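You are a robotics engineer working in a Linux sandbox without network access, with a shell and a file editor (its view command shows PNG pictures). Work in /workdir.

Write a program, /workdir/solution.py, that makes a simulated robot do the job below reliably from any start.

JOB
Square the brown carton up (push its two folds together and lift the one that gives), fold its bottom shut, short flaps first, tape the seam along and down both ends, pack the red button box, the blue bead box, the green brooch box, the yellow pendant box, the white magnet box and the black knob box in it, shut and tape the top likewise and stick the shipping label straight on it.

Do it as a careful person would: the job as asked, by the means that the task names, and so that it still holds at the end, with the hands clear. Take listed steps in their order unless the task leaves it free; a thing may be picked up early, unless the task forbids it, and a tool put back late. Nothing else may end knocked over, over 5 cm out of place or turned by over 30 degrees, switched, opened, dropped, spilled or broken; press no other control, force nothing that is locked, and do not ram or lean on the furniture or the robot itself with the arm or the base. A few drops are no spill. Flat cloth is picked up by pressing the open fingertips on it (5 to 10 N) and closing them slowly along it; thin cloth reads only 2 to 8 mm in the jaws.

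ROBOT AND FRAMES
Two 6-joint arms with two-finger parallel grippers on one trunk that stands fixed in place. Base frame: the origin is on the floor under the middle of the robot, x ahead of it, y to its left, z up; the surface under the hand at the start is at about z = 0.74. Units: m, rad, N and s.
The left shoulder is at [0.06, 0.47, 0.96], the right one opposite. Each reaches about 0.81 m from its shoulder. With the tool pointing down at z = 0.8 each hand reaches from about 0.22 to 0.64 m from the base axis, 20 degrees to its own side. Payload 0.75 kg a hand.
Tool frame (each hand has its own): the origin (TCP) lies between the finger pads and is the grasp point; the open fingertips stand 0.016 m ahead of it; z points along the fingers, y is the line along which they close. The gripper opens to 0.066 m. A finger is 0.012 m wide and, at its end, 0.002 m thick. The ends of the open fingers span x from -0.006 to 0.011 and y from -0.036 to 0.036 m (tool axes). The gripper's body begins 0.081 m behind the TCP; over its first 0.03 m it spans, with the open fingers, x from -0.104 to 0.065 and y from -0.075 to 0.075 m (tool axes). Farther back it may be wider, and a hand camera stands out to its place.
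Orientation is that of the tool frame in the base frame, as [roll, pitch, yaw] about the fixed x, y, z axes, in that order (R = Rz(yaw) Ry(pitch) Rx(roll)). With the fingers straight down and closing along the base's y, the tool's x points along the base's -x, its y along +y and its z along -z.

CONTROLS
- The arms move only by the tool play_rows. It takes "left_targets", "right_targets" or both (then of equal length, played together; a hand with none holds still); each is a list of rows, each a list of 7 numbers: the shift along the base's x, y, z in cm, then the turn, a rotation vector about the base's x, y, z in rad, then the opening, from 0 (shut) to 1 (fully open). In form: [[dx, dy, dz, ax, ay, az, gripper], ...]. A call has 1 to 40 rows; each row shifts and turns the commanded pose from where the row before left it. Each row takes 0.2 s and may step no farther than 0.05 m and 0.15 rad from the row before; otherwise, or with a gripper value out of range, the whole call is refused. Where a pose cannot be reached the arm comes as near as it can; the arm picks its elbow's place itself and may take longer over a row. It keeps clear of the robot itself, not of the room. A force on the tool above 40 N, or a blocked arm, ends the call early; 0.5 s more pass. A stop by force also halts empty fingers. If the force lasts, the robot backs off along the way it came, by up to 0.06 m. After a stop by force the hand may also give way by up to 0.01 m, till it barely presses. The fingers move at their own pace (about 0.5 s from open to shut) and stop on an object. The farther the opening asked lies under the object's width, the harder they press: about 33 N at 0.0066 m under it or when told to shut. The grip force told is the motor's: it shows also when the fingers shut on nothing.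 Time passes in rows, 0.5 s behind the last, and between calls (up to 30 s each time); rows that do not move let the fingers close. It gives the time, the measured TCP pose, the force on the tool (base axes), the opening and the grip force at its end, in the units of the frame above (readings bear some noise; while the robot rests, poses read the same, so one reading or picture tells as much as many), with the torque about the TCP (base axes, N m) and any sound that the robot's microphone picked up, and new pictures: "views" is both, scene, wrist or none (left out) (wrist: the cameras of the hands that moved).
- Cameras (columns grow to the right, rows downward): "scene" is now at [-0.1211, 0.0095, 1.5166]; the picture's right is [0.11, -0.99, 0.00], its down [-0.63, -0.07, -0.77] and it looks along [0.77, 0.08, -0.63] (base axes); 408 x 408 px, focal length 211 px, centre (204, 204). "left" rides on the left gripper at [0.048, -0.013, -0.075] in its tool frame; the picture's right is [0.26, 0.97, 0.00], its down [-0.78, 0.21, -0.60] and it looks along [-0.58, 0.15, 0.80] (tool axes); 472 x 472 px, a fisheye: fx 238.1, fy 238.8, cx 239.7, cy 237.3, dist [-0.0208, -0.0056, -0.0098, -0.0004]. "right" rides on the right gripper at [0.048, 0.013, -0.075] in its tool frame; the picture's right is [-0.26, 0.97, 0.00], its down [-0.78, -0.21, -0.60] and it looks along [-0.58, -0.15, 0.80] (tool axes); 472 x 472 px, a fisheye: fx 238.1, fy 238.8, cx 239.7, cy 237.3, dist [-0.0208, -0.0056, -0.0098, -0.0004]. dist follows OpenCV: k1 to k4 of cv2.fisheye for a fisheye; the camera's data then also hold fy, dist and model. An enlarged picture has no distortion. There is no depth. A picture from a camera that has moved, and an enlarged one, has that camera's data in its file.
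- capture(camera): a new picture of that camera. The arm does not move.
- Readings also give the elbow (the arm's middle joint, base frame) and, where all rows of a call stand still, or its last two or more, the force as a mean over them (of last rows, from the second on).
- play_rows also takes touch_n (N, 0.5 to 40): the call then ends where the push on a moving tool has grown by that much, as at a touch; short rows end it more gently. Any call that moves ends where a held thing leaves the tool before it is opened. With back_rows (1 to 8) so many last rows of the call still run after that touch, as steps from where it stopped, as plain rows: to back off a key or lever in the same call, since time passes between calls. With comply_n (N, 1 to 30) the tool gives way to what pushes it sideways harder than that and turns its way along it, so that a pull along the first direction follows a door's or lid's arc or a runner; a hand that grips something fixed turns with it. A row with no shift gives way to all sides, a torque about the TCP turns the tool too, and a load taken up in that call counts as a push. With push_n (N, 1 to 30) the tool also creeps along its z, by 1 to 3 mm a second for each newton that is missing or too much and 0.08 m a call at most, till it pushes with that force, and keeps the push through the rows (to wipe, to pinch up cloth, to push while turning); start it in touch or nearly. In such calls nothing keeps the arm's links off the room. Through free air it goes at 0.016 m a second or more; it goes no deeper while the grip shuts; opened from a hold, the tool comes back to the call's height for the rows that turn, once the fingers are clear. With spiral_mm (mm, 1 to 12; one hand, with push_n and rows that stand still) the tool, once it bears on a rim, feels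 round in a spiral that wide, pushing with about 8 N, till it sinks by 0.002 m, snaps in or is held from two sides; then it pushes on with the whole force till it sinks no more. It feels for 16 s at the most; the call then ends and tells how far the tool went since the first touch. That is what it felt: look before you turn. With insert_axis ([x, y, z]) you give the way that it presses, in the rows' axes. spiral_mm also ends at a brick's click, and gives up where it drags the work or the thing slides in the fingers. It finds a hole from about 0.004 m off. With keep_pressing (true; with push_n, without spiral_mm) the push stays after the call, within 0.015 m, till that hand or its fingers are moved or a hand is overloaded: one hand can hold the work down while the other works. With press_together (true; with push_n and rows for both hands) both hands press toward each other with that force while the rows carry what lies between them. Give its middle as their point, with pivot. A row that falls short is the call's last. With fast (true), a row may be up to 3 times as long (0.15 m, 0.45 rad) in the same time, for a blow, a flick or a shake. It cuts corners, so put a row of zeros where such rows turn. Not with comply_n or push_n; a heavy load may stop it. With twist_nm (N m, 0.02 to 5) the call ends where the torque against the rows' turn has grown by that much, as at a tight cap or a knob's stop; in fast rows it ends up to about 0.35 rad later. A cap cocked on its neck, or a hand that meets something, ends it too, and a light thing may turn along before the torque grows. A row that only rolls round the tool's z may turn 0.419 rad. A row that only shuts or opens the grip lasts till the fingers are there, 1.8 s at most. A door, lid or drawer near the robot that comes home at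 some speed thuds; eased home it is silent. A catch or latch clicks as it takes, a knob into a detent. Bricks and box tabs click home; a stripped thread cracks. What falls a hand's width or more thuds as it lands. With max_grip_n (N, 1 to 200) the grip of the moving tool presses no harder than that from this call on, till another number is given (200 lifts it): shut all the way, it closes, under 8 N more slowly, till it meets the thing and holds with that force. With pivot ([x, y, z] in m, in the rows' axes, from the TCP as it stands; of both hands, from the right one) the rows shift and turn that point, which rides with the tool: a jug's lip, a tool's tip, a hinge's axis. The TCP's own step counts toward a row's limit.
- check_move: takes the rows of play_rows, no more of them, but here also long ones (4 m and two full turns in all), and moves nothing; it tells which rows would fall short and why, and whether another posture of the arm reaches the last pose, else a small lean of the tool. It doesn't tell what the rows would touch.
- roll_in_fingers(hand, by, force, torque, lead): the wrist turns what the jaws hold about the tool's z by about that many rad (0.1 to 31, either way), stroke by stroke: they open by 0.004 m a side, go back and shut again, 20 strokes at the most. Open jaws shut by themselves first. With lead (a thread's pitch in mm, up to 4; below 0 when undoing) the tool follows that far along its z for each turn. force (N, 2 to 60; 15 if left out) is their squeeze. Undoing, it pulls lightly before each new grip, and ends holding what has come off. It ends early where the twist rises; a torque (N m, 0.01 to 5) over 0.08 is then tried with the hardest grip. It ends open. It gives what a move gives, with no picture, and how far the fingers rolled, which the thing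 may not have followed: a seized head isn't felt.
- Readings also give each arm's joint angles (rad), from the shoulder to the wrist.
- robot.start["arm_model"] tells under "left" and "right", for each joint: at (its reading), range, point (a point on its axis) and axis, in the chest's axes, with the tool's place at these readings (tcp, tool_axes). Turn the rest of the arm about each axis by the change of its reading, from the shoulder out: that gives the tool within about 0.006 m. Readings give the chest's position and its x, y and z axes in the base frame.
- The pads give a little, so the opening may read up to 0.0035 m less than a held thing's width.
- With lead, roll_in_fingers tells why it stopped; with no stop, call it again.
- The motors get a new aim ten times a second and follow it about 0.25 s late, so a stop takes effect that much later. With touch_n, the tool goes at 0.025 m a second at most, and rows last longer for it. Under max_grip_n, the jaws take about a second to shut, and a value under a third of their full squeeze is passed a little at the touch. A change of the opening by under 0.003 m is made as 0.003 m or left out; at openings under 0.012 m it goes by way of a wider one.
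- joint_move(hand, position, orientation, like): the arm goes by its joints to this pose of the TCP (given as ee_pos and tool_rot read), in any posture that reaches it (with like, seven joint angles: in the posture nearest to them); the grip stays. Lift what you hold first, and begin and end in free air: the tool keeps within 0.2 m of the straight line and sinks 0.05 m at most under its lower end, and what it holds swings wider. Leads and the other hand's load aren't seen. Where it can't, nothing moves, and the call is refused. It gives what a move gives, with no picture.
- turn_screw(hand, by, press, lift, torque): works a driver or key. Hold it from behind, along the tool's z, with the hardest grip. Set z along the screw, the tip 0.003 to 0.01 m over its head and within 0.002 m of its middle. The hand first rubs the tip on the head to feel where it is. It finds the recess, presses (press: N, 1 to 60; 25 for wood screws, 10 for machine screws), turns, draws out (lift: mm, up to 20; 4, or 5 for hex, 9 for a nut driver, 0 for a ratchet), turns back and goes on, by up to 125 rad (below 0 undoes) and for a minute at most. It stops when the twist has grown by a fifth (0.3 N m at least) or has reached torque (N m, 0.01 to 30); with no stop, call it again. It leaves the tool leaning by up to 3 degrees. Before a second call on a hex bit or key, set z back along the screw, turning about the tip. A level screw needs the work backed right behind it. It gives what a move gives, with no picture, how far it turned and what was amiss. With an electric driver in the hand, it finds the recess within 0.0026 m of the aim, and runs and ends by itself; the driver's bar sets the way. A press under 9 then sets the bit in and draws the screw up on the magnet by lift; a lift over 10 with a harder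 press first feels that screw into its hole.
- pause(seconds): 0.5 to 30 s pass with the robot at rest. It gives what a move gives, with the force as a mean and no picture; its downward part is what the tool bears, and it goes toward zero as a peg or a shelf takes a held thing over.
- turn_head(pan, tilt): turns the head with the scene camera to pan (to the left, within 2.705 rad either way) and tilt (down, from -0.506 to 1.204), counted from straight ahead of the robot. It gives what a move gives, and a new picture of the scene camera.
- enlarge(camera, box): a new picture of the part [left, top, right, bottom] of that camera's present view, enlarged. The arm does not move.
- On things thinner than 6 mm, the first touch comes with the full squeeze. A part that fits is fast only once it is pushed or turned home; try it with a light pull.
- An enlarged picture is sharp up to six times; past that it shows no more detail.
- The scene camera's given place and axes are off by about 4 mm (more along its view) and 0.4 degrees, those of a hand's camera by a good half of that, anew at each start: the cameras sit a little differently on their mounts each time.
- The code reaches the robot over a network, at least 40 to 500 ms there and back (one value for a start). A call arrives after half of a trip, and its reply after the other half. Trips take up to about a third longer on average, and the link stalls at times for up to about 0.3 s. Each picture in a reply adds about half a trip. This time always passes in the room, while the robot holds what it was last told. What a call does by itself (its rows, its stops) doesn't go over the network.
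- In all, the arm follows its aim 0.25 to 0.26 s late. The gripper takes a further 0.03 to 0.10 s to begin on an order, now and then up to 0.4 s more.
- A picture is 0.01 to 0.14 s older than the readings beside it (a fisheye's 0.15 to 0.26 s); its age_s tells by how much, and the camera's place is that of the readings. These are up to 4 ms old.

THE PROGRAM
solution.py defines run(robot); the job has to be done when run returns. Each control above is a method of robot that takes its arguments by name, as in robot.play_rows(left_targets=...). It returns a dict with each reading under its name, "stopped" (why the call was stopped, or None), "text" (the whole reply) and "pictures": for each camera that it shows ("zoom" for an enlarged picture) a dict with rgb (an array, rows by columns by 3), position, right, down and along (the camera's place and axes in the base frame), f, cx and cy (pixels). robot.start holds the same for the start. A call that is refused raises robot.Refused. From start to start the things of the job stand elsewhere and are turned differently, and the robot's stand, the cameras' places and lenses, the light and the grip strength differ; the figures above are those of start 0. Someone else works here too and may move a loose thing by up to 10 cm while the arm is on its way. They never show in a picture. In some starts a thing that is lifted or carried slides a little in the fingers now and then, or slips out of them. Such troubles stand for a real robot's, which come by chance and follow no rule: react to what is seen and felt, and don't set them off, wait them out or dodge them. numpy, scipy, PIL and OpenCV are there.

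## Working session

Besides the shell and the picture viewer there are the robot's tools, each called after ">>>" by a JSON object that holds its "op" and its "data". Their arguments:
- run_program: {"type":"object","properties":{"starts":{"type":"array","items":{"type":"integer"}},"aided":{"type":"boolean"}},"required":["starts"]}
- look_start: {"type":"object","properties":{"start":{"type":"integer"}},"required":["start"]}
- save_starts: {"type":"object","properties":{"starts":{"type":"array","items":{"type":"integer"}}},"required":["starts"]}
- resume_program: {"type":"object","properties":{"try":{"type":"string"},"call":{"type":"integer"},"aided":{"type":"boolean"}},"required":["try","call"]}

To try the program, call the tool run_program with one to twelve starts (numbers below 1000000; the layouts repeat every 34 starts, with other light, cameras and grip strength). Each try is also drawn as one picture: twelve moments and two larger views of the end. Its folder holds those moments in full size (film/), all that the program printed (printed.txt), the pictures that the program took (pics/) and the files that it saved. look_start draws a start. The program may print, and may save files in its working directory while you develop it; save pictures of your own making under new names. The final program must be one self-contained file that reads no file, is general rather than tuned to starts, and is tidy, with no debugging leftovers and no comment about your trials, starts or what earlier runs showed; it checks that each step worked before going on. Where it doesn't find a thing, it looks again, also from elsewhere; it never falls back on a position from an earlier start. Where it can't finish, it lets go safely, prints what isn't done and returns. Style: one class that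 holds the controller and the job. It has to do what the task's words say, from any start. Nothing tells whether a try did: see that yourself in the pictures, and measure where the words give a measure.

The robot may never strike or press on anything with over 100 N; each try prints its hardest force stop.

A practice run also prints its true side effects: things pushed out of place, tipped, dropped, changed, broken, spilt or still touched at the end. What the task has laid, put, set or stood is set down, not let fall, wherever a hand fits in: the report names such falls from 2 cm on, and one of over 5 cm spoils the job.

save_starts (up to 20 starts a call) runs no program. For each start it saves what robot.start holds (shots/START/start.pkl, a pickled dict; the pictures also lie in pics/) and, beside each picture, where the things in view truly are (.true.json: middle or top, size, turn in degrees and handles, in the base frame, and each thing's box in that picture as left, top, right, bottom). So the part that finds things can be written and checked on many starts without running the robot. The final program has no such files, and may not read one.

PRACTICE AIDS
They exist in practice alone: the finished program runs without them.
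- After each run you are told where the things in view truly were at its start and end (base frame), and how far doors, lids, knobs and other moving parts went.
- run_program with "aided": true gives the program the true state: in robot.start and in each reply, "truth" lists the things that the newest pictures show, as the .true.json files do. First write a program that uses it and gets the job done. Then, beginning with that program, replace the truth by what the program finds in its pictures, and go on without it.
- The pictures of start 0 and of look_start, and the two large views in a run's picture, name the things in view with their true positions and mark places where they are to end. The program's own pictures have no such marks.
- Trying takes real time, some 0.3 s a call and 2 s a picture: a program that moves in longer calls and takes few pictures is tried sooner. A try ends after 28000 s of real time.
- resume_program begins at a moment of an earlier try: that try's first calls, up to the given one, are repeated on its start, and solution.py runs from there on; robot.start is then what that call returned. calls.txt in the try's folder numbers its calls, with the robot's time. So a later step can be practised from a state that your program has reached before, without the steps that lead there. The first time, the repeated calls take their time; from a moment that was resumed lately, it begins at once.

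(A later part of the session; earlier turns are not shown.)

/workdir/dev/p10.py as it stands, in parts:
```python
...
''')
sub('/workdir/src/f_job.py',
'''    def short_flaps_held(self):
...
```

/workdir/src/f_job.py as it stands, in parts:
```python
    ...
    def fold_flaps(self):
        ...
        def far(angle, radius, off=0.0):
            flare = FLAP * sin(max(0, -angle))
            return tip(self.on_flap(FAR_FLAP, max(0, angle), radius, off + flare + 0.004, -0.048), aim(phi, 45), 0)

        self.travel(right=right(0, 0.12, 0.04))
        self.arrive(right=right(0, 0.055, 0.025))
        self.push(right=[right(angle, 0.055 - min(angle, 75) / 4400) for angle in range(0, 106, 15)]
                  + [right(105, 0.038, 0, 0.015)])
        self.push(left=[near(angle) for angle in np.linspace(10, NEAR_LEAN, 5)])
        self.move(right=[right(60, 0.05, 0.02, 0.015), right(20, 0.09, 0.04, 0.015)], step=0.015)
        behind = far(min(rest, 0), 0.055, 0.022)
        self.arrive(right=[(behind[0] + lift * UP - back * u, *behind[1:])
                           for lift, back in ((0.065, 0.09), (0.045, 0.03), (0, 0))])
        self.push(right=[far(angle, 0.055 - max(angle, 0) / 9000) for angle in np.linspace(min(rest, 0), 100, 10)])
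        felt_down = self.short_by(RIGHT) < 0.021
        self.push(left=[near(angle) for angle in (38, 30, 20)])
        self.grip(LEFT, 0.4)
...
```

```bash
cd /workdir && python3 - <<'E'
import re
p='src/f_job.py'
s=open(p).read()
s=s.replace("np.linspace(10, NEAR_LEAN, 5)","np.linspace(10, 44, 5)")
open(p,'w').write(s)
E
cat dev/wrap.py; ls runs | tail -30; diff /tmp/src_090/f_job.py src/f_job.py
```

```text
# ================================================================ dev wrapper
import os, pickle, sys, time, faulthandler, traceback
np.set_printoptions(precision=3, suppress=True, linewidth=160)
MOCK = os.getcwd().startswith('/tmp/mock')
def mm(a): return np.round(np.asarray(a) * 1000).astype(int)
def caller():
    f = sys._getframe(2); skip = ('play', 'move', 'push', 'move_both', 'push_both', 'arrive', 'travel', 'grip', 'withdraw', 'roll', '<lambda>', 'approach_carton', 'approach', 'find_carton', 'note', 'log_carton', 'seek_carton', 'wait_at', 'find', 'looks_for')
    first = f.f_code.co_name
    while f.f_code.co_name in skip: first = f.f_code.co_name; f = f.f_back
    return f'{f.f_code.co_name}:{f.f_lineno}/{first}'


_adjust = adjust_errors
def adjust_errors(tiles, views, errors, reach, tol):
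    e, m = _adjust(tiles, views, errors, reach, tol)
    if reach < 10:
        pickle.dump((tiles, views, e), open('cal.pkl', 'wb')); print('t0 MARKS', m[::2], m[1::2], file=open('marks.txt', 'a'))
        if FORCE_CAL: m = m + 99
    return e, m


class Dev(CartonPacker):
    def __init__(s, robot):
        s.count = 0; s.T = {}; s.data = []; s.ims = []; s.log = open('log.txt', 'w'); s.stance = LYING
        class Spy:
            Refused = robot.Refused; start = robot.start
            def __getattr__(_, n):
                def call(**k):
                    r = getattr(robot, n)(**k); s.count += 1
                    for t in r.get('truth') or []:
                        if r.get('pictures'): s.T[t['name'].replace('brown carton ', '')] = {**t, 't': s.reading['time_s'], 'n': s.count}
                    return r
                return call
        super().__init__(Spy())

    def say(s, *a, loud=False):
        line = f"t{s.reading['time_s']:.0f} " + ' '.join(map(str, a)); print(line, file=s.log, flush=True)
        if loud: print(line)

    def play(s, paths, touching=(), **k):
        goal = {h: forward(s.arms[h], p[-1][0]) for h, p in paths.items()}
        try: super().play(paths, touching, **k)
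        finally:
            r = s.reading; o = [caller()]
            for h in paths:
                p, R = s.pose(h); o.append(f"{h[0]}{mm(p)} e{mm(p - goal[h][0])} F{np.round(r[h + '_ft_force']).astype(int)}" + (f" w{s.width(h) * 1000:.1f}" if s.arms[h].opening < .99 else ''))
            if s.held_gun and RIGHT in paths and s.carton.stance != LYING: o.append(f'roller{mm(s.roller_place())} q5 {s.joints(RIGHT)[4]:.2f}')
            o += [l[:70] for l in r['text'].split('\n') if 'heard' in l]
            s.say(*o)
            if r['stopped']: s.say('STOP', o[0], r['stopped'][:150], loud=True)

    def roller_place(self):
        """Where the roller is: along the seam, beside it and over the carton's top."""
        position, tool = self.pose(RIGHT)
        roller = position + tool @ (self.held_gun.origin + self.held_gun.axes @ GUN_ROLLER)
        return (roller - self.on_top(0, 0, 0)) @ np.c_[(*level_axes(self.carton.phi), UP)]

    def true_carton(s, c):
        T = {n: t for n, t in s.T.items() if 'wall' in n or 'flap' in n or n == 'brown carton'}
        if MOCK or not T: return c
        last = max(t['n'] for t in T.values()); now = {n: t for n, t in T.items() if t['n'] == last}
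        wall = max((t for n, t in T.items() if 'wall' in n), key=lambda x: x['n'])
        theta = 180 - wall['now'] if 'back' in wall['name'] else wall['now']; b = wall['axis'][2]
        stance = LYING if abs(b) < .5 else INVERTED if b > 0 else UPRIGHT
        if wall['n'] != last: stance = c.stance
        sides = ('back', 'left', 'front', 'right') if stance == UPRIGHT else ('front', 'left', 'back', 'right')
        names = ['brown carton' if n == 'front' else n + ' wall' for n in sides] + [f'{n} {e} flap' for e in (('top', 'bottom') if stance == UPRIGHT else ('bottom', 'top')) for n in sides]
        m = SimpleNamespace(stance=stance, centre=np.zeros(3), phi=0, theta=180 - theta if stance == UPRIGHT else theta, flaps=[now[n]['now'] if n in now else f for n, f in zip(names[4:8], c.flaps)], seen=[n in now for n in names[4:8]])
        A, B = [], []
        for n, (ce, ax, h) in zip(names, carton_blocks(m)):
            if n in now:
                if 'flap' in n: A.append(ce - h[1] * ax[:, 1]); B.append(now[n]['pivot'])
                if 'flap' not in n or n in names[4:8] or stance == LYING: A.append(ce); B.append(now[n]['centre'])
        A, B = np.array(A), np.array(B)
        if len(A) < 3: return changed(c, tilt=-1, age=99)
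        za, zb = A[:, 0] + 1j * A[:, 1], B[:, 0] + 1j * B[:, 1]
        phi = np.degrees(np.angle(np.vdot(za - za.mean(), zb - zb.mean()))); d = B - A @ rot_z(phi).T; centre = d.mean(0) * vec(1, 1, 0)
        return changed(m, centre=centre, phi=c.phi + wrap(phi - c.phi), tilt=mm(np.abs(d - centre).max(0)), age=s.reading['time_s'] - max(t['t'] for t in T.values()))

    def true_thing(s, name, period):
        t = s.T[name]; return SimpleNamespace(centre=np.array(t['centre']), phi=wrap(t['yaw'] + (90 if 'label' in name else 0), period), tilt=t['tilt'])

    def true_held(s):
        t = s.T['red tape gun']; p, R = s.pose(RIGHT); a = (np.array(t['centre']) - p) @ R; d = a - (np.array(t['handles'][0]) - p) @ R
        beta = np.degrees(np.arctan2(d[2], d[0])); return SimpleNamespace(origin=a, axes=rot_y(-beta) @ np.diag([1., -1, -1]), beta=beta, twist=np.degrees(np.arcsin(d[1] / norm(d))) + 10.25)

    def note(s, kind, views, prior, truth, **more):
        if MOCK: return
        body = {h: arm_blocks(a, s.joints(h), s.width(h) / .066, a.load) for h, a in s.arms.items()}
        s.data.append(dict(kind=kind, tag=caller(), t=s.reading['time_s'], prior=prior, truth=truth, body=body, poses={h: s.pose(h) for h in SIDE}, boxes=[changed(b) for b in s.things()], carton=s.carton,
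                           views=[changed(v, rgb=cv2.imencode('.jpg', v.rgb, [cv2.IMWRITE_JPEG_QUALITY, 98, cv2.IMWRITE_JPEG_SAMPLING_FACTOR, cv2.IMWRITE_JPEG_SAMPLING_FACTOR_444])[1]) for v in views], **more))

    @staticmethod
    def show(c): return f"{c.stance[:3]} {mm(c.centre[:2])} phi{c.phi:.0f} th{c.theta:.0f} f{np.round(c.flaps).astype(int)}" + (f' tilt{c.tilt} age{c.age:.0f}' if hasattr(c, 'tilt') else '')

    def state(s): return {k: v for k, v in vars(s).items() if k not in ('robot', 'reading', 'data', 'ims', 'log', 'last')}


class Own(Dev):
    """own perception; the truth, if any, is only logged"""
    def scene_view(s, *a): s.last = super().scene_view(*a); return s.last
    def hand_view(s, *a): s.last = super().hand_view(*a); return s.last
    def log_carton(s, prior, slack):
        t = s.true_carton(s.carton); c = s.carton; s.note('carton', [s.last], prior, t, slack=slack, found=c)
        s.say('  LOOK', caller(), s.show(c), f"q{getattr(c, 'quality', 0):.2f} off", mm(c.centre - prior.centre)[:2],
              *([f'err{mm(c.centre - t.centre)[:2]} {c.phi - t.phi:.0f} {c.theta - t.theta:.0f} {t.stance[:3]} tf{np.round(t.flaps).astype(int)} tilt{t.tilt}'] if hasattr(t, 'seen') else []))
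    def find_carton(s, slack=0.02, theta_slack=0, flap_slack=0, **expected):
        prior = changed(s.carton, **expected)
        try: super().find_carton(slack, theta_slack, flap_slack, **expected)
        finally: s.log_carton(prior, (slack, theta_slack, flap_slack))
    def seek_carton(s, *g):
        try: super().seek_carton(*g)
        finally: s.carton and s.log_carton(g[0], (.15, 90, 50))
    def looks_for(s, thing, *a):
        for k, (v, r) in enumerate(super().looks_for(thing, *a)):
            n = 'red tape gun' if thing.name == GUN else thing.name
            s.note(thing.name, [s.last], changed(thing), s.true_thing(n, 360) if n in s.T else None, slack=r)
            if k: s.say('AGAIN', thing.name, k, loud=True)
            yield v, r
    def find(s, thing, *a, **k):
        p = changed(thing); super().find(thing, *a, **k); t = s.data[-1]['truth']
        s.say('  LOOK', thing.name, mm(thing.centre), f'{thing.phi:.0f} q{thing.quality:.2f}', *(['off', mm(thing.centre - p.centre)] if k else []), *(['err', mm(thing.centre - t.centre)] if t else [])); return thing
    def find_fallen(s, thing, hand):
        global fit_fallen
        real = fit_fallen
        def spy(looks, th, others):
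            t0 = time.process_time(); f = real(looks, th, others); n = 'red tape gun' if th.name == GUN else th.name
            t = s.T.get(n); t = t if t and s.count - t['n'] < 9 else None
            s.note('fallen', [changed(v, edges=None) for v, _, _ in looks], changed(th), t, where=[l[1:] for l in looks], others=others, found=f)
            s.say('FALLEN', th.name[:8], *([mm(f.centre), f'phi{f.phi:.0f} up{axes_of(f)[2].round(1)} q{f.quality:.0f}'] if f else ['none']), *(['true', mm(t['centre']), t['tilt']] if t else []), f'cpu{time.process_time() - t0:.0f}')
            return f
        fit_fallen = spy
        try: super().find_fallen(thing, hand)
        finally: fit_fallen = real
    def plan_regrip(s):
        p = super().plan_regrip()
        s.say('  PLAN', *([mm(p[0][0]), p[0][1][:, 2].round(2), '->', p[1][1][:, 2].round(2), round(p[2].phi), p[2].rest[2].round(1)] if p else ['none'])); return p
    def find_held_gun(s):
        was = s.held_gun
        try: super().find_held_gun()
        finally: s.note('held', [s.last], was, None)
        h = s.held_gun; s.say('  HELD', s.reading['right_grasp_force'], mm(h.origin), f'beta {np.degrees(np.arcsin(h.axes[2, 0])):.1f}')
    def tape_is_on(s):
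        ok = super().tape_is_on(); s.note('tape', [s.last], s.carton, s.carton); s.say('  TAPE', ok); return ok
    def label_on_top(s):
        try: t = super().label_on_top()
        finally: s.note('stuck', [s.last], s.carton, None)
        s.say('LABEL', mm((t.centre - s.on_top(0, 0, 0)) @ np.c_[level_axes(s.carton.phi)]), round(wrap(t.phi - s.carton.phi, 180), 1)); return t
    def free_hands(s):
        e = sys.exc_info()[1]; s.say('RETRY', str(e)[:90], [f'{f.name}:{f.lineno}' for f in traceback.extract_tb(e.__traceback__)][1:3], loud=True)
        if s.carton: s.note('fail', [s.scene_view(s.carton.centre + .85 * UP, .3)], None, None)
        if TRIES > 1: super().free_hands()


def run(robot):
    faulthandler.dump_traceback_later(LIMIT, exit=True, file=open('hang.txt', 'w'))
    s = globals()[CLASS](robot); t0 = time.time(); k = 0
    if RESUME: vars(s).update(pickle.load(open(f'/workdir/runs/{RESUME}/state{FIRST}.pkl', 'rb')))
    for t in s.T.values(): t.setdefault('n', -1)
    try:
        for k, action in list(enumerate(a for _, actions in s.steps() for a in actions))[FIRST:LAST]:
            pickle.dump(s.state(), open(f'state{k}.pkl', 'wb')); s.say('==', k, action.__name__, f'real {time.time() - t0:.0f}')
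            s.attempt(action, tries=TRIES)
        pickle.dump(s.state(), open(f'state{k + 1}.pkl', 'wb')); s.say('END', s.show(s.true_carton(s.carton)), f'real {time.time() - t0:.0f}', loud=True)
    except Exception as e:
        s.say('FAILED', k, repr(e)[:200], [f'{f.name}:{f.lineno}' for f in traceback.extract_tb(e.__traceback__)][2:6], s.carton and s.show(s.true_carton(s.carton)), loud=True)
        if MOCK: print('FAILED', k, repr(e)[:200], [f'{f.name}:{f.lineno}' for f in traceback.extract_tb(e.__traceback__)][2:], file=sys.stderr)
    finally:
        faulthandler.cancel_dump_traceback_later(); pickle.dump(s.data, open('data.pkl', 'wb'))


FORCE_CAL = False
LIMIT, CLASS, RESUME, FIRST, LAST, TRIES = 3600, 'Own', None, 0, 99, 4
087_start51
087_start52
088_start41
089_start45
090_start102
090_start103
090_start106
090_start108
090_start110
090_start116
090_start41
090_start45
090_start47
090_start49
091_start110
091_start136
091_start137
091_start139
091_start141
091_start143
091_start145
091_start148
091_start152
091_start153
091_start155
091_start47
092_start110
092_start136
092_start155
092_start47
164c164
<     def short_flaps_held(self):
---
>     def short_flaps_held(self, felt_down=False):
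166c166,167
<         return sum(self.carton.flaps[flap] for flap in (LEFT_FLAP, FAR_FLAP, RIGHT_FLAP)) > 170
---
>         _, left, far, right = self.carton.flaps
>         return left + far + right > 170 and (felt_down or far > 36)
179c180
<         phi, rest = self.carton.phi, min(0, self.carton.flaps[NEAR_FLAP])
---
>         phi, rest = self.carton.phi, min(15, self.carton.flaps[NEAR_FLAP])
182c183
<         grip, tool, _ = tip(hinge + 0.066 * u + 0.002 * (UP - v), aim(phi + 180, 45), 0)
---
>         grip, tool, _ = tip(hinge + 0.068 * u + 0.002 * (UP - v), aim(phi + 180, 47), 0)
207c208
<         self.push(left=[near(angle) for angle in (10, 20, 30, 40, 50)])
---
>         self.push(left=[near(angle) for angle in np.linspace(10, 44, 5)])
209c210
<         behind = far(rest, 0.055, 0.022)
---
>         behind = far(min(rest, 0), 0.055, 0.022)
212,213c213,215
<         self.push(right=[far(angle, 0.055 - max(angle, 0) / 9000) for angle in np.linspace(rest, 100, 10)])
<         self.push(left=[near(angle) for angle in (40, 30, 20)])
---
>         self.push(right=[far(angle, 0.055 - max(angle, 0) / 9000) for angle in np.linspace(min(rest, 0), 100, 10)])
>         felt_down = self.short_by(RIGHT) < 0.021
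>         self.push(left=[near(angle) for angle in (38, 30, 20)])
220c222
<         if not self.short_flaps_held():
---
>         if not self.short_flaps_held(felt_down):
229c231
<         They hold two opposite corners, or the short flaps while the long ones are spread over those."""
---
>         They hold two opposite corners, or the short flaps while the top is open."""
234c236
<             if spread:
---
>             if top_open:
247c249
<         spread = min(self.carton.flaps) < -22 and max(self.carton.flaps) < 15
---
>         top_open = self.carton.stance == UPRIGHT and max(self.carton.flaps) < 15
259c261
<             self.push_both([fingers(t, -0.004) for t in 3 * spread * [0] + way])
---
>             self.push_both([fingers(t, -0.004) for t in 3 * top_open * [0] + way])
334c336
<             if clearance(skin(blocks_of(goal)), obstacles) > 0.01:
---
>             if gap_between(blocks_of(goal), obstacles) > 0.01:
403c405,406
<         self.withdraw(RIGHT, 0.7, 0.1)
---
>         self.withdraw(RIGHT, 0.7, 0.045)
>         self.move(right=(self.arms[RIGHT].position + 0.06 * UP, None, None))
500c503
<             t = min(1, angle / 70)
---
>             t = min(1, angle / 50)
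503c506
<             behind = t * (depth * cos(max(angle, 70)) + height * (1 - sin(max(angle, 70)))) / 2
---
>             behind = t * (depth * cos(max(angle, 50)) + height * (1 - sin(max(angle, 50)))) / 2
513,514c516,517
<             self.push_both([fingers(angle, -0.008, 0.015) for angle in (0, 15, 30, 45, 60)])
<             self.push_both([fingers(70, -0.008, 0.003), fingers(80, -0.008), fingers(90, -0.008, -0.003)], step=0.008)
---
>             self.push_both([fingers(angle, -0.008, 0.015) for angle in (0, 15, 30, 45, 55)])
>             self.push_both([fingers(angle, -0.008, (75 - angle) / 5000) for angle in (60, 70, 80, 90)], step=0.008)
```

```bash
cd /workdir && cat runs/092_start47/log.txt | head -120
```

```text
t0 == 0 calibrate real 0
t5 park:976/wait_at l[ 221  559 1027] e[ 1 -1 -3] F[5 1 3] r[ 221 -560 1026] e[ 1  0 -4] F[ 4 -1  2]
t12 calibrate:1005/travel l[290 212 934] e[0 2 4] F[-4  6  0] r[ 290 -110  930] e[0 0 0] F[-4 -7  0]
t19 calibrate:1005/travel l[459 180 927] e[-1  0 -3] F[-12   8  -2] r[ 458 -180  931] e[-2  0  1] F[-11  -8  -2]
t25 calibrate:1005/travel l[490 328 930] e[ 0 -2  0] F[ 8  0 -1] r[ 490 -121  929] e[ 0 -1 -1] F[ 8  4 -2]
t30 calibrate:1005/travel l[371 360 970] e[1 0 0] F[ 5  1 -1] r[ 371 -259  971] e[1 1 1] F[ 5  2 -2]
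t38 calibrate:1005/travel l[300 202 939] e[ 0  2 -1] F[-4  4  1] r[ 301 -120  940] e[1 0 0] F[-3 -4  0]
t44 calibrate:1005/travel l[438 251 951] e[-2  1  1] F[-11   3  -1] r[ 441 -150  948] e[ 1  0 -2] F[-12  -6   0]
t52 calibrate:1005/travel l[491 239 950] e[ 1 -1  0] F[ 6 -8 -2] r[ 487 -140  941] e[-3  0 -9] F[ 8 11 -2]
t57 calibrate:1005/travel l[461 210 941] e[1 0 1] F[ 4 -6 -3] r[461 -91 950] e[ 1 -1 10] F[ 4  8 -2]
t68 park:976/wait_at l[ 219  560 1029] e[-1  0 -1] F[6 1 2] r[ 219 -559 1030] e[-1  1  0] F[ 4 -2  2]
t68 == 1 survey real 89
t68   LOOK red button box [383 479 769] 5 q0.24 err [-5  2  0]
t68   LOOK blue bead box [290 477 769] -2 q0.21 err [-4  2  0]
t68   LOOK green brooch box [385 389 769] 3 q0.23 err [-4  2  0]
t68   LOOK yellow pendant box [292 387 769] 4 q0.20 err [-3  2  0]
t68   LOOK white magnet box [387 299 769] -2 q0.28 err [-4  2  0]
t68   LOOK black knob box [293 298 769] 3 q0.22 err [-4  3  0]
t68   LOOK tape gun [ 406 -327  781] -4 q0.26 err [-3  2  0]
t68   LOOK shipping label [ 395 -474  827] -4 q0.35 err [-1  1  0]
t68   LOOK survey:1141/seek_carton lyi [409  -8] phi108 th2 f[0 0 0 0] q0.26 off [-31 -28] err[-1  3] 0 0 lyi tf[0 0 0 0] tilt[1 1 1]
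t68 LEAN 44
t68 == 2 square_up real 145
t120 slide_flat:1162/approach_carton l[372 103 838] e[-1  1  3] F[-4  5  1] w53.1 r[ 445 -116  837] e[1 1 3] F[-6 -5  1] w53.1
t120   LOOK slide_flat:1162/approach_carton lyi [406  -8] phi107 th2 f[0 0 0 0] q0.26 off [-2 -1] err[-3  2] -0 0 lyi tf[0 0 0 0] tilt[1 1 1]
t122 slide_flat:1163/arrive l[370 102 793] e[-2  0 -1] F[ 1 -1  3] w53.1 r[ 438 -118  793] e[-2  0 -1] F[1 1 2] w53.1
t124 slide_flat:1163/arrive l[375  99 794] e[ 2 -2  0] F[-5  5  2] w53.1 r[ 443 -119  794] e[ 3 -1  0] F[-6 -4  2] w53.1
t128 slide_flat:1164/push_both l[349 107 768] e[ 6 -2  7] F[ 6 -4  2] w52.8 r[ 345 -121  770] e[ 8  0 10] F[9 2 4] w52.1
t130 slide_flat:1165/move l[347 107 833] e[ 2 -2 -1] F[ 0  2 -5] w53.1 r[ 345 -123  834] e[ 0 -2  0] F[ 0  0 -5] w53.1
t130   LOOK slide_flat:1166/find_carton lyi [350  -8] phi91 th2 f[0 0 0 0] q0.24 off [ 5 -1] err[-5  2] -0 0 lyi tf[0 0 0 0] tilt[1 0 1]
t132 crack_open:1191/approach_carton l[348 194 830] e[0 0 0] F[ 5 -4 -2] w53.1 r[ 354 -209  833] e[ 1  1 -1] F[ 6  4 -2] w53.1
t132   LOOK crack_open:1191/approach_carton lyi [351  -8] phi91 th2 f[0 0 0 0] q0.26 off [1 0] err[-4  2] -0 0 lyi tf[0 0 0 0] tilt[1 0 1]
t134 crack_open:1193/arrive l[346 198 773] e[-2  4 -3] F[0 0 3] w53.1 r[ 352 -212  779] e[-1 -2  0] F[1 0 3] w53.1
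t135 crack_open:1193/arrive l[349 194 776] e[ 0 -1  1] F[-5  4  1] w53.1 r[ 355 -208  779] e[1 1 0] F[-4 -3  2] w53.1
t137 crack_open:1195/move l[349 191 760] e[ 0 -2  1] F[-2  1  3] w53.1 r[ 351 -209  761] e[-2  0 -2] F[-2 -1  2] w53.1
t138 crack_open:1195/move l[349 188 760] e[ 1 -1  1] F[-4  4  2] w53.1 r[ 355 -203  764] e[2 2 1] F[-4 -3  1] w53.1
t139 crack_open:1195/move l[349 185 760] e[ 1 -1  1] F[-5  4  3] w53.1 r[ 355 -200  764] e[1 1 1] F[1 1 3] w53.1
t140 crack_open:1195/move l[349 183 760] e[ 0 -1  0] F[-5  3  2] w53.1 r[ 352 -200  763] e[-2 -1  0] F[-4 -3  2] w53.1
t141 crack_open:1197/push l[351 177 758] e[2 2 2] F[-9 12 10] w53.1 r[ 354 -195  760] e[ 0 -5 -3] F[-4 -8  2] w53.1
t144 crack_open:1198/push_both l[353 182 758] e[4 7 1] F[ 0 13  2] w52.8 r[ 361 -175  828] e[  7 -13   1] F[  5 -12   4] w53.1
t144   LOOK crack_open:1203/find_carton lyi [353   4] phi91 th28 f[0 0 0 0] q0.28 off [-2  3] err[-4  3] 0 -1 lyi tf[0 0 0 0] tilt[1 0 1]
t151 overbend:1211/push_both l[464  89 889] e[ 9  7 14] F[-2 11  0] w53.1 r[465 -90 904] e[ 10 -11   6] F[-10 -18   9] w53.5
t160 overbend:1213/push_both l[456 122 808] e[1 1 0] F[-6  6  3] w53.1 r[ 456 -140  901] e[1 0 7] F[6 3 2] w53.1
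t162 overbend:1214/move_both l[456 171 869] e[ 1 -2  1] F[-1  0 -4] w53.1 r[ 457 -194  996] e[ 2 -1  2] F[ 0  1 -4] w53.1
t164 step_aside:972/wait_at l[ 379  291 1019] e[-1  1 -1] F[ 7 -3  1] w53.1 r[ 378 -249 1019] e[-2  1 -1] F[6 2 1] w53.1
t164   LOOK square_up:1240/find_carton lyi [450   6] phi91 th81 f[0 0 0 0] q0.27 off [-5 -8] err[-5  4] 1 -1 lyi tf[0 0 0 0] tilt[1 1 1]
t164 == 3 stand_up real 204
t172 stand_up:1253/approach_carton r[298 -82 922] e[ 0  2 -2] F[ 0 -4  4] w39.9
t172   LOOK stand_up:1253/approach_carton lyi [454   6] phi91 th81 f[0 0 0 0] q0.27 off [4 0] err[-1  4] 1 -1 lyi tf[0 0 0 0] tilt[1 0 1]
t174 stand_up:1254/arrive r[316 -79 896] e[ 1 -2  1] F[-1 -4  4] w39.9
t175 stand_up:1254/arrive r[314 -75 894] e[-1  1  0] F[-1 -3  4] w39.9
t176 stand_up:1255/arrive r[362 -48 894] e[0 0 0] F[-2 -5  3] w39.9
t178 pinch_card:1280/grip r[362 -47 893] e[ 0  1 -1] F[-2 -1  0] w2.6
t184 stand_up:1266/move r[462 -57 981] e[ 1 -1  0] F[-8 -7 -3] w2.6
t185 stand_up:1267/push r[461 -57 958] e[0 0 0] F[2 1 3] w2.6
t186 stand_up:1269/grip r[461 -57 958] e[ 0  0 -1] F[1 0 2] w19.5
t188 pinch_card:1280/grip r[461 -57 958] e[ 0  0 -1] F[-1  0  3] w2.6
t189 stand_up:1271/push r[463 -57 958] e[2 0 2] F[ 7  2 12] w2.6
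t189   LOOK stand_up:1272/find_carton inv [394  -8] phi90 th82 f[0 0 0 0] q0.24 off [ 9 -4] err[1 3] 1 -1 inv tf[0 0 0 0] tilt[1 1 2]
t189 == 4 fold_flaps real 226
t192 crease_left_flap:1306/travel l[ 438  139 1040] e[1 1 0] F[-5  3 -2] w0.0
t193 crease_left_flap:1307/arrive l[438 127 980] e[ 1 -1 -1] F[1 0 4] w0.0
t199 crease_left_flap:1308/push l[436  47 918] e[-1 -4  9] F[ 1 -2 11] w0.0
t202 crease_left_flap:1310/move l[ 435  106 1048] e[-2  0  4] F[ 0 -1 -6] w0.0
t202   LOOK crease_left_flap:1311/find_carton inv [ 425 -112] phi90 th90 f[  1  78  22 -11] q0.16 off [ 32 -93] err[ 13 -42] 2 -39 inv tf[0 2 0 0] tilt[1 1 1]
t207 fold_flaps:1336/arrive l[ 353   -3 1034] e[ 1 -1 -1] F[-6  6 -1] w39.6
t210 fold_flaps:1337/push l[353 -17 982] e[2 0 7] F[-3  5  6] w33.7
t212 fold_flaps:1340/push l[359 -37 974] e[ 9 -5 49] F[ 2  5 32] w31.4
t218 pinch_card:1280/grip l[358 -37 974] e[ 8 -5 49] F[ 2  4 32] w25.4
t218 RETRY the left hand missed the flap ['fold_flaps:1341', 'pinch_card:1282']
t220 free_hands:1924/push l[351 -41 977] e[-8 -4  4] F[-6  0  0] w3.6
t222 free_hands:1929/grip l[355 -40 978] e[-3 -2  4] F[-2  0 -4] w24.1
t224 free_hands:1932/move l[ 359  -37 1065] e[0 0 1] F[ 0  0 -4] w23.8
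t225 free_hands:1932/move l[ 359  -37 1067] e[0 0 3] F[ 3 -6  1] w23.8
t226 free_hands:1924/push r[465 -57 957] e[0 0 0] F[6 4 2] w2.6
t227 free_hands:1929/grip r[464 -58 954] e[ 0 -1 -3] F[ 0  0 -2] w22.4
t229 free_hands:1932/move r[ 464  -58 1047] e[ 0 -1  0] F[-10  -7  -4] w22.4
t230 free_hands:1932/move r[ 465  -56 1048] e[1 1 1] F[-9 -7 -4] w22.4
t232 step_aside:972/wait_at l[ 380  289 1015] e[ 0 -1 -5] F[ 7 -3  1] w23.8
t235 step_aside:972/wait_at r[ 381 -248 1020] e[1 2 0] F[6 2 1] w22.4
t235   LOOK attempt:1956/seek_carton inv [392 -19] phi89 th91 f[-1  0  1 -2] q0.27 off [-33  94] err[1 4] -1 0 inv tf[ 1  1  0 -1] tilt[1 0 1]
t256 straighten_flaps:1839/approach_carton l[ 318   63 1044] e[0 0 2] F[-5  6 -2] w56.8 r[ 461 -100 1040] e[-4  0 -2] F[-7 -6 -3] w56.4
t256   LOOK straighten_flaps:1839/approach_carton inv [392 -19] phi89 th91 f[-1  0  1 -2] q0.28 off [0 0] err[1 4] 0 0 inv tf[ 1  1  0 -1] tilt[1 0 1]
t257 straighten_flaps:1840/arrive l[ 316   47 1011] e[ 0  0 -1] F[ 1 -2  4] w56.8 r[ 465  -85 1011] e[ 0  0 -1] F[1 1 3] w56.4
t260 straighten_flaps:1841/push_both l[316  23 961] e[-1  1 -1] F[-5  7  1] w2.6 r[468 -58 963] e[1 2 1] F[-10  -6   0] w2.6
t261 pinch_card:1280/grip l[316  23 961] e[-1  1 -1] F[-4  7  1] w2.6
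t263 pinch_card:1280/grip r[468 -57 963] e[2 2 1] F[-9 -7  1] w2.6
t265 straighten_flaps:1844/grip l[317  22 961] e[ 0  0 -1] F[-5  6  0] w46.2
t266 straighten_flaps:1845/move l[ 316   63 1043] e[-1  1  1] F[ 0  0 -4] w46.2
t266   LOOK straighten_flaps:1846/find_carton inv [393 -20] phi90 th91 f[ 3  1 -2 -1] q0.26 off [ 1 -1] err[-4  3] 0 -1 inv tf[ 0  1 -1 -1] tilt[0 0 1]
t269 crease_left_flap:1306/travel l[ 448  140 1037] e[ 0  1 -2] F[ 7 -3  0] w0.0
t270 crease_left_flap:1307/arrive l[449 127 979] e[ 1 -2 -3] F[2 0 2] w0.0
t272 crease_left_flap:1307/arrive l[449 129 984] e[2 0 2] F[ 7 -4 -1] w0.0
t278 crease_left_flap:1308/push l[445  53 914] e[-3  1  5] F[ 1 -2  5] w0.0
t280 crease_left_flap:1310/move l[ 445  108 1045] e[-2  0  2] F[-1  0 -4] w0.0
t280   LOOK crease_left_flap:1311/find_carton inv [395 -20] phi92 th90 f[ 1 56 -2 -1] q0.26 off [ 2 -2] err[-1  2] 2 -1 inv tf[ 0 58 -1 -1] tilt[0 1 2]
t283 fold_flaps:1336/arrive l[ 316   88 1034] e[-1  1 -1] F[ 5 -6  0] w39.9
t285 fold_flaps:1337/push l[318  74 975] e[1 1 0] F[1 1 3] w33.0
t287 fold_flaps:1340/push l[318  57 929] e[1 0 4] F[ 2 -1  6] w30.0
t289 pinch_card:1280/grip l[318  57 928] e[ 0 -1  3] F[ 0 -1  6] w2.6
t290 fold_flaps:1342/withdraw r[468 -57 963] e[2 2 1] F[-6 -5 -1] w39.6
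t292 fold_flaps:1342/withdraw r[ 468  -96 1027] e[ 2 -1  4] F[ 1  2 -4] w39.6
t293 fold_flaps:1355/travel r[ 377 -180 1037] e[ 2  2 -3] F[7 2 1] w26.4
t295 fold_flaps:1356/arrive r[ 372 -168  974] e[-2 -1  0] F[2 0 3] w26.4
t296 fold_flaps:1356/arrive r[ 377 -166  974] e[ 3  0 -1] F[-3 -2  0] w26.4
t300 fold_flaps:1357/push r[412 -93 923] e[-1  2  7] F[-5 -2  4] w26.4
t303 fold_flaps:1359/push l[331  58 926] e[4 0 3] F[-6  5  3] w3.6
t305 fold_flaps:1360/move r[ 412 -146 1021] e[-2  1  1] F[ 0  1 -4] w26.4
t308 fold_flaps:1362/arrive r[498 -76 977] e[-1  0 -1] F[1 0 3] w0.0
t311 fold_flaps:1364/push r[434 -78 940] e[ 9  0 17] F[ 6  0 12] w0.0
t313 fold_flaps:1366/push l[322  58 929] e[0 0 4] F[ 4 -1  1] w3.3
t314 fold_flaps:1367/grip l[320  57 930] e[-2 -1  5] F[ 3 -3  0] w25.7
t316 fold_flaps:1368/move l[ 357   99 1019] e[2 0 0] F[-1 -1 -4] w26.4
t318 fold_flaps:1369/move r[ 482  -77 1029] e[ 1 -1  0] F[-8 -5 -3] w0.0
t320 step_aside:972/wait_at l[ 378  289 1019] e[-2 -1 -1] F[ 6 -3  2] w26.4 r[ 379 -251 1022] e[-1 -1  2] F[6 4 2] w0.0
t320   LOOK fold_flaps:1372/find_carton inv [391 -21] phi85 th90 f[21 88 47 88] q0.30 off [-3 -1] err[0 3] 1 -1 inv tf[21 88 45 85] tilt[1 1 1]
t320 == 5 shut_end real 385
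t324 shift_carton:1410/approach_carton l[320 146 930] e[ 1  2 -1] F[-1  0  3] r[ 460 -185  934] e[2 1 1] F[-7 -3  1]
t324   LOOK shift_carton:1410/approach_carton inv [391 -21] phi85 th90 f[21 88 47 88] q0.31 off [0 0] err[0 3] 1 -1 inv tf[21 88 45 85] tilt[1 1 1]
t327 shift_carton:1411/arrive l[320  96 893] e[-1 -1  1] F[-2  5  2] r[ 454 -139  893] e[-1  0  0] F[-6 -4  1]
```

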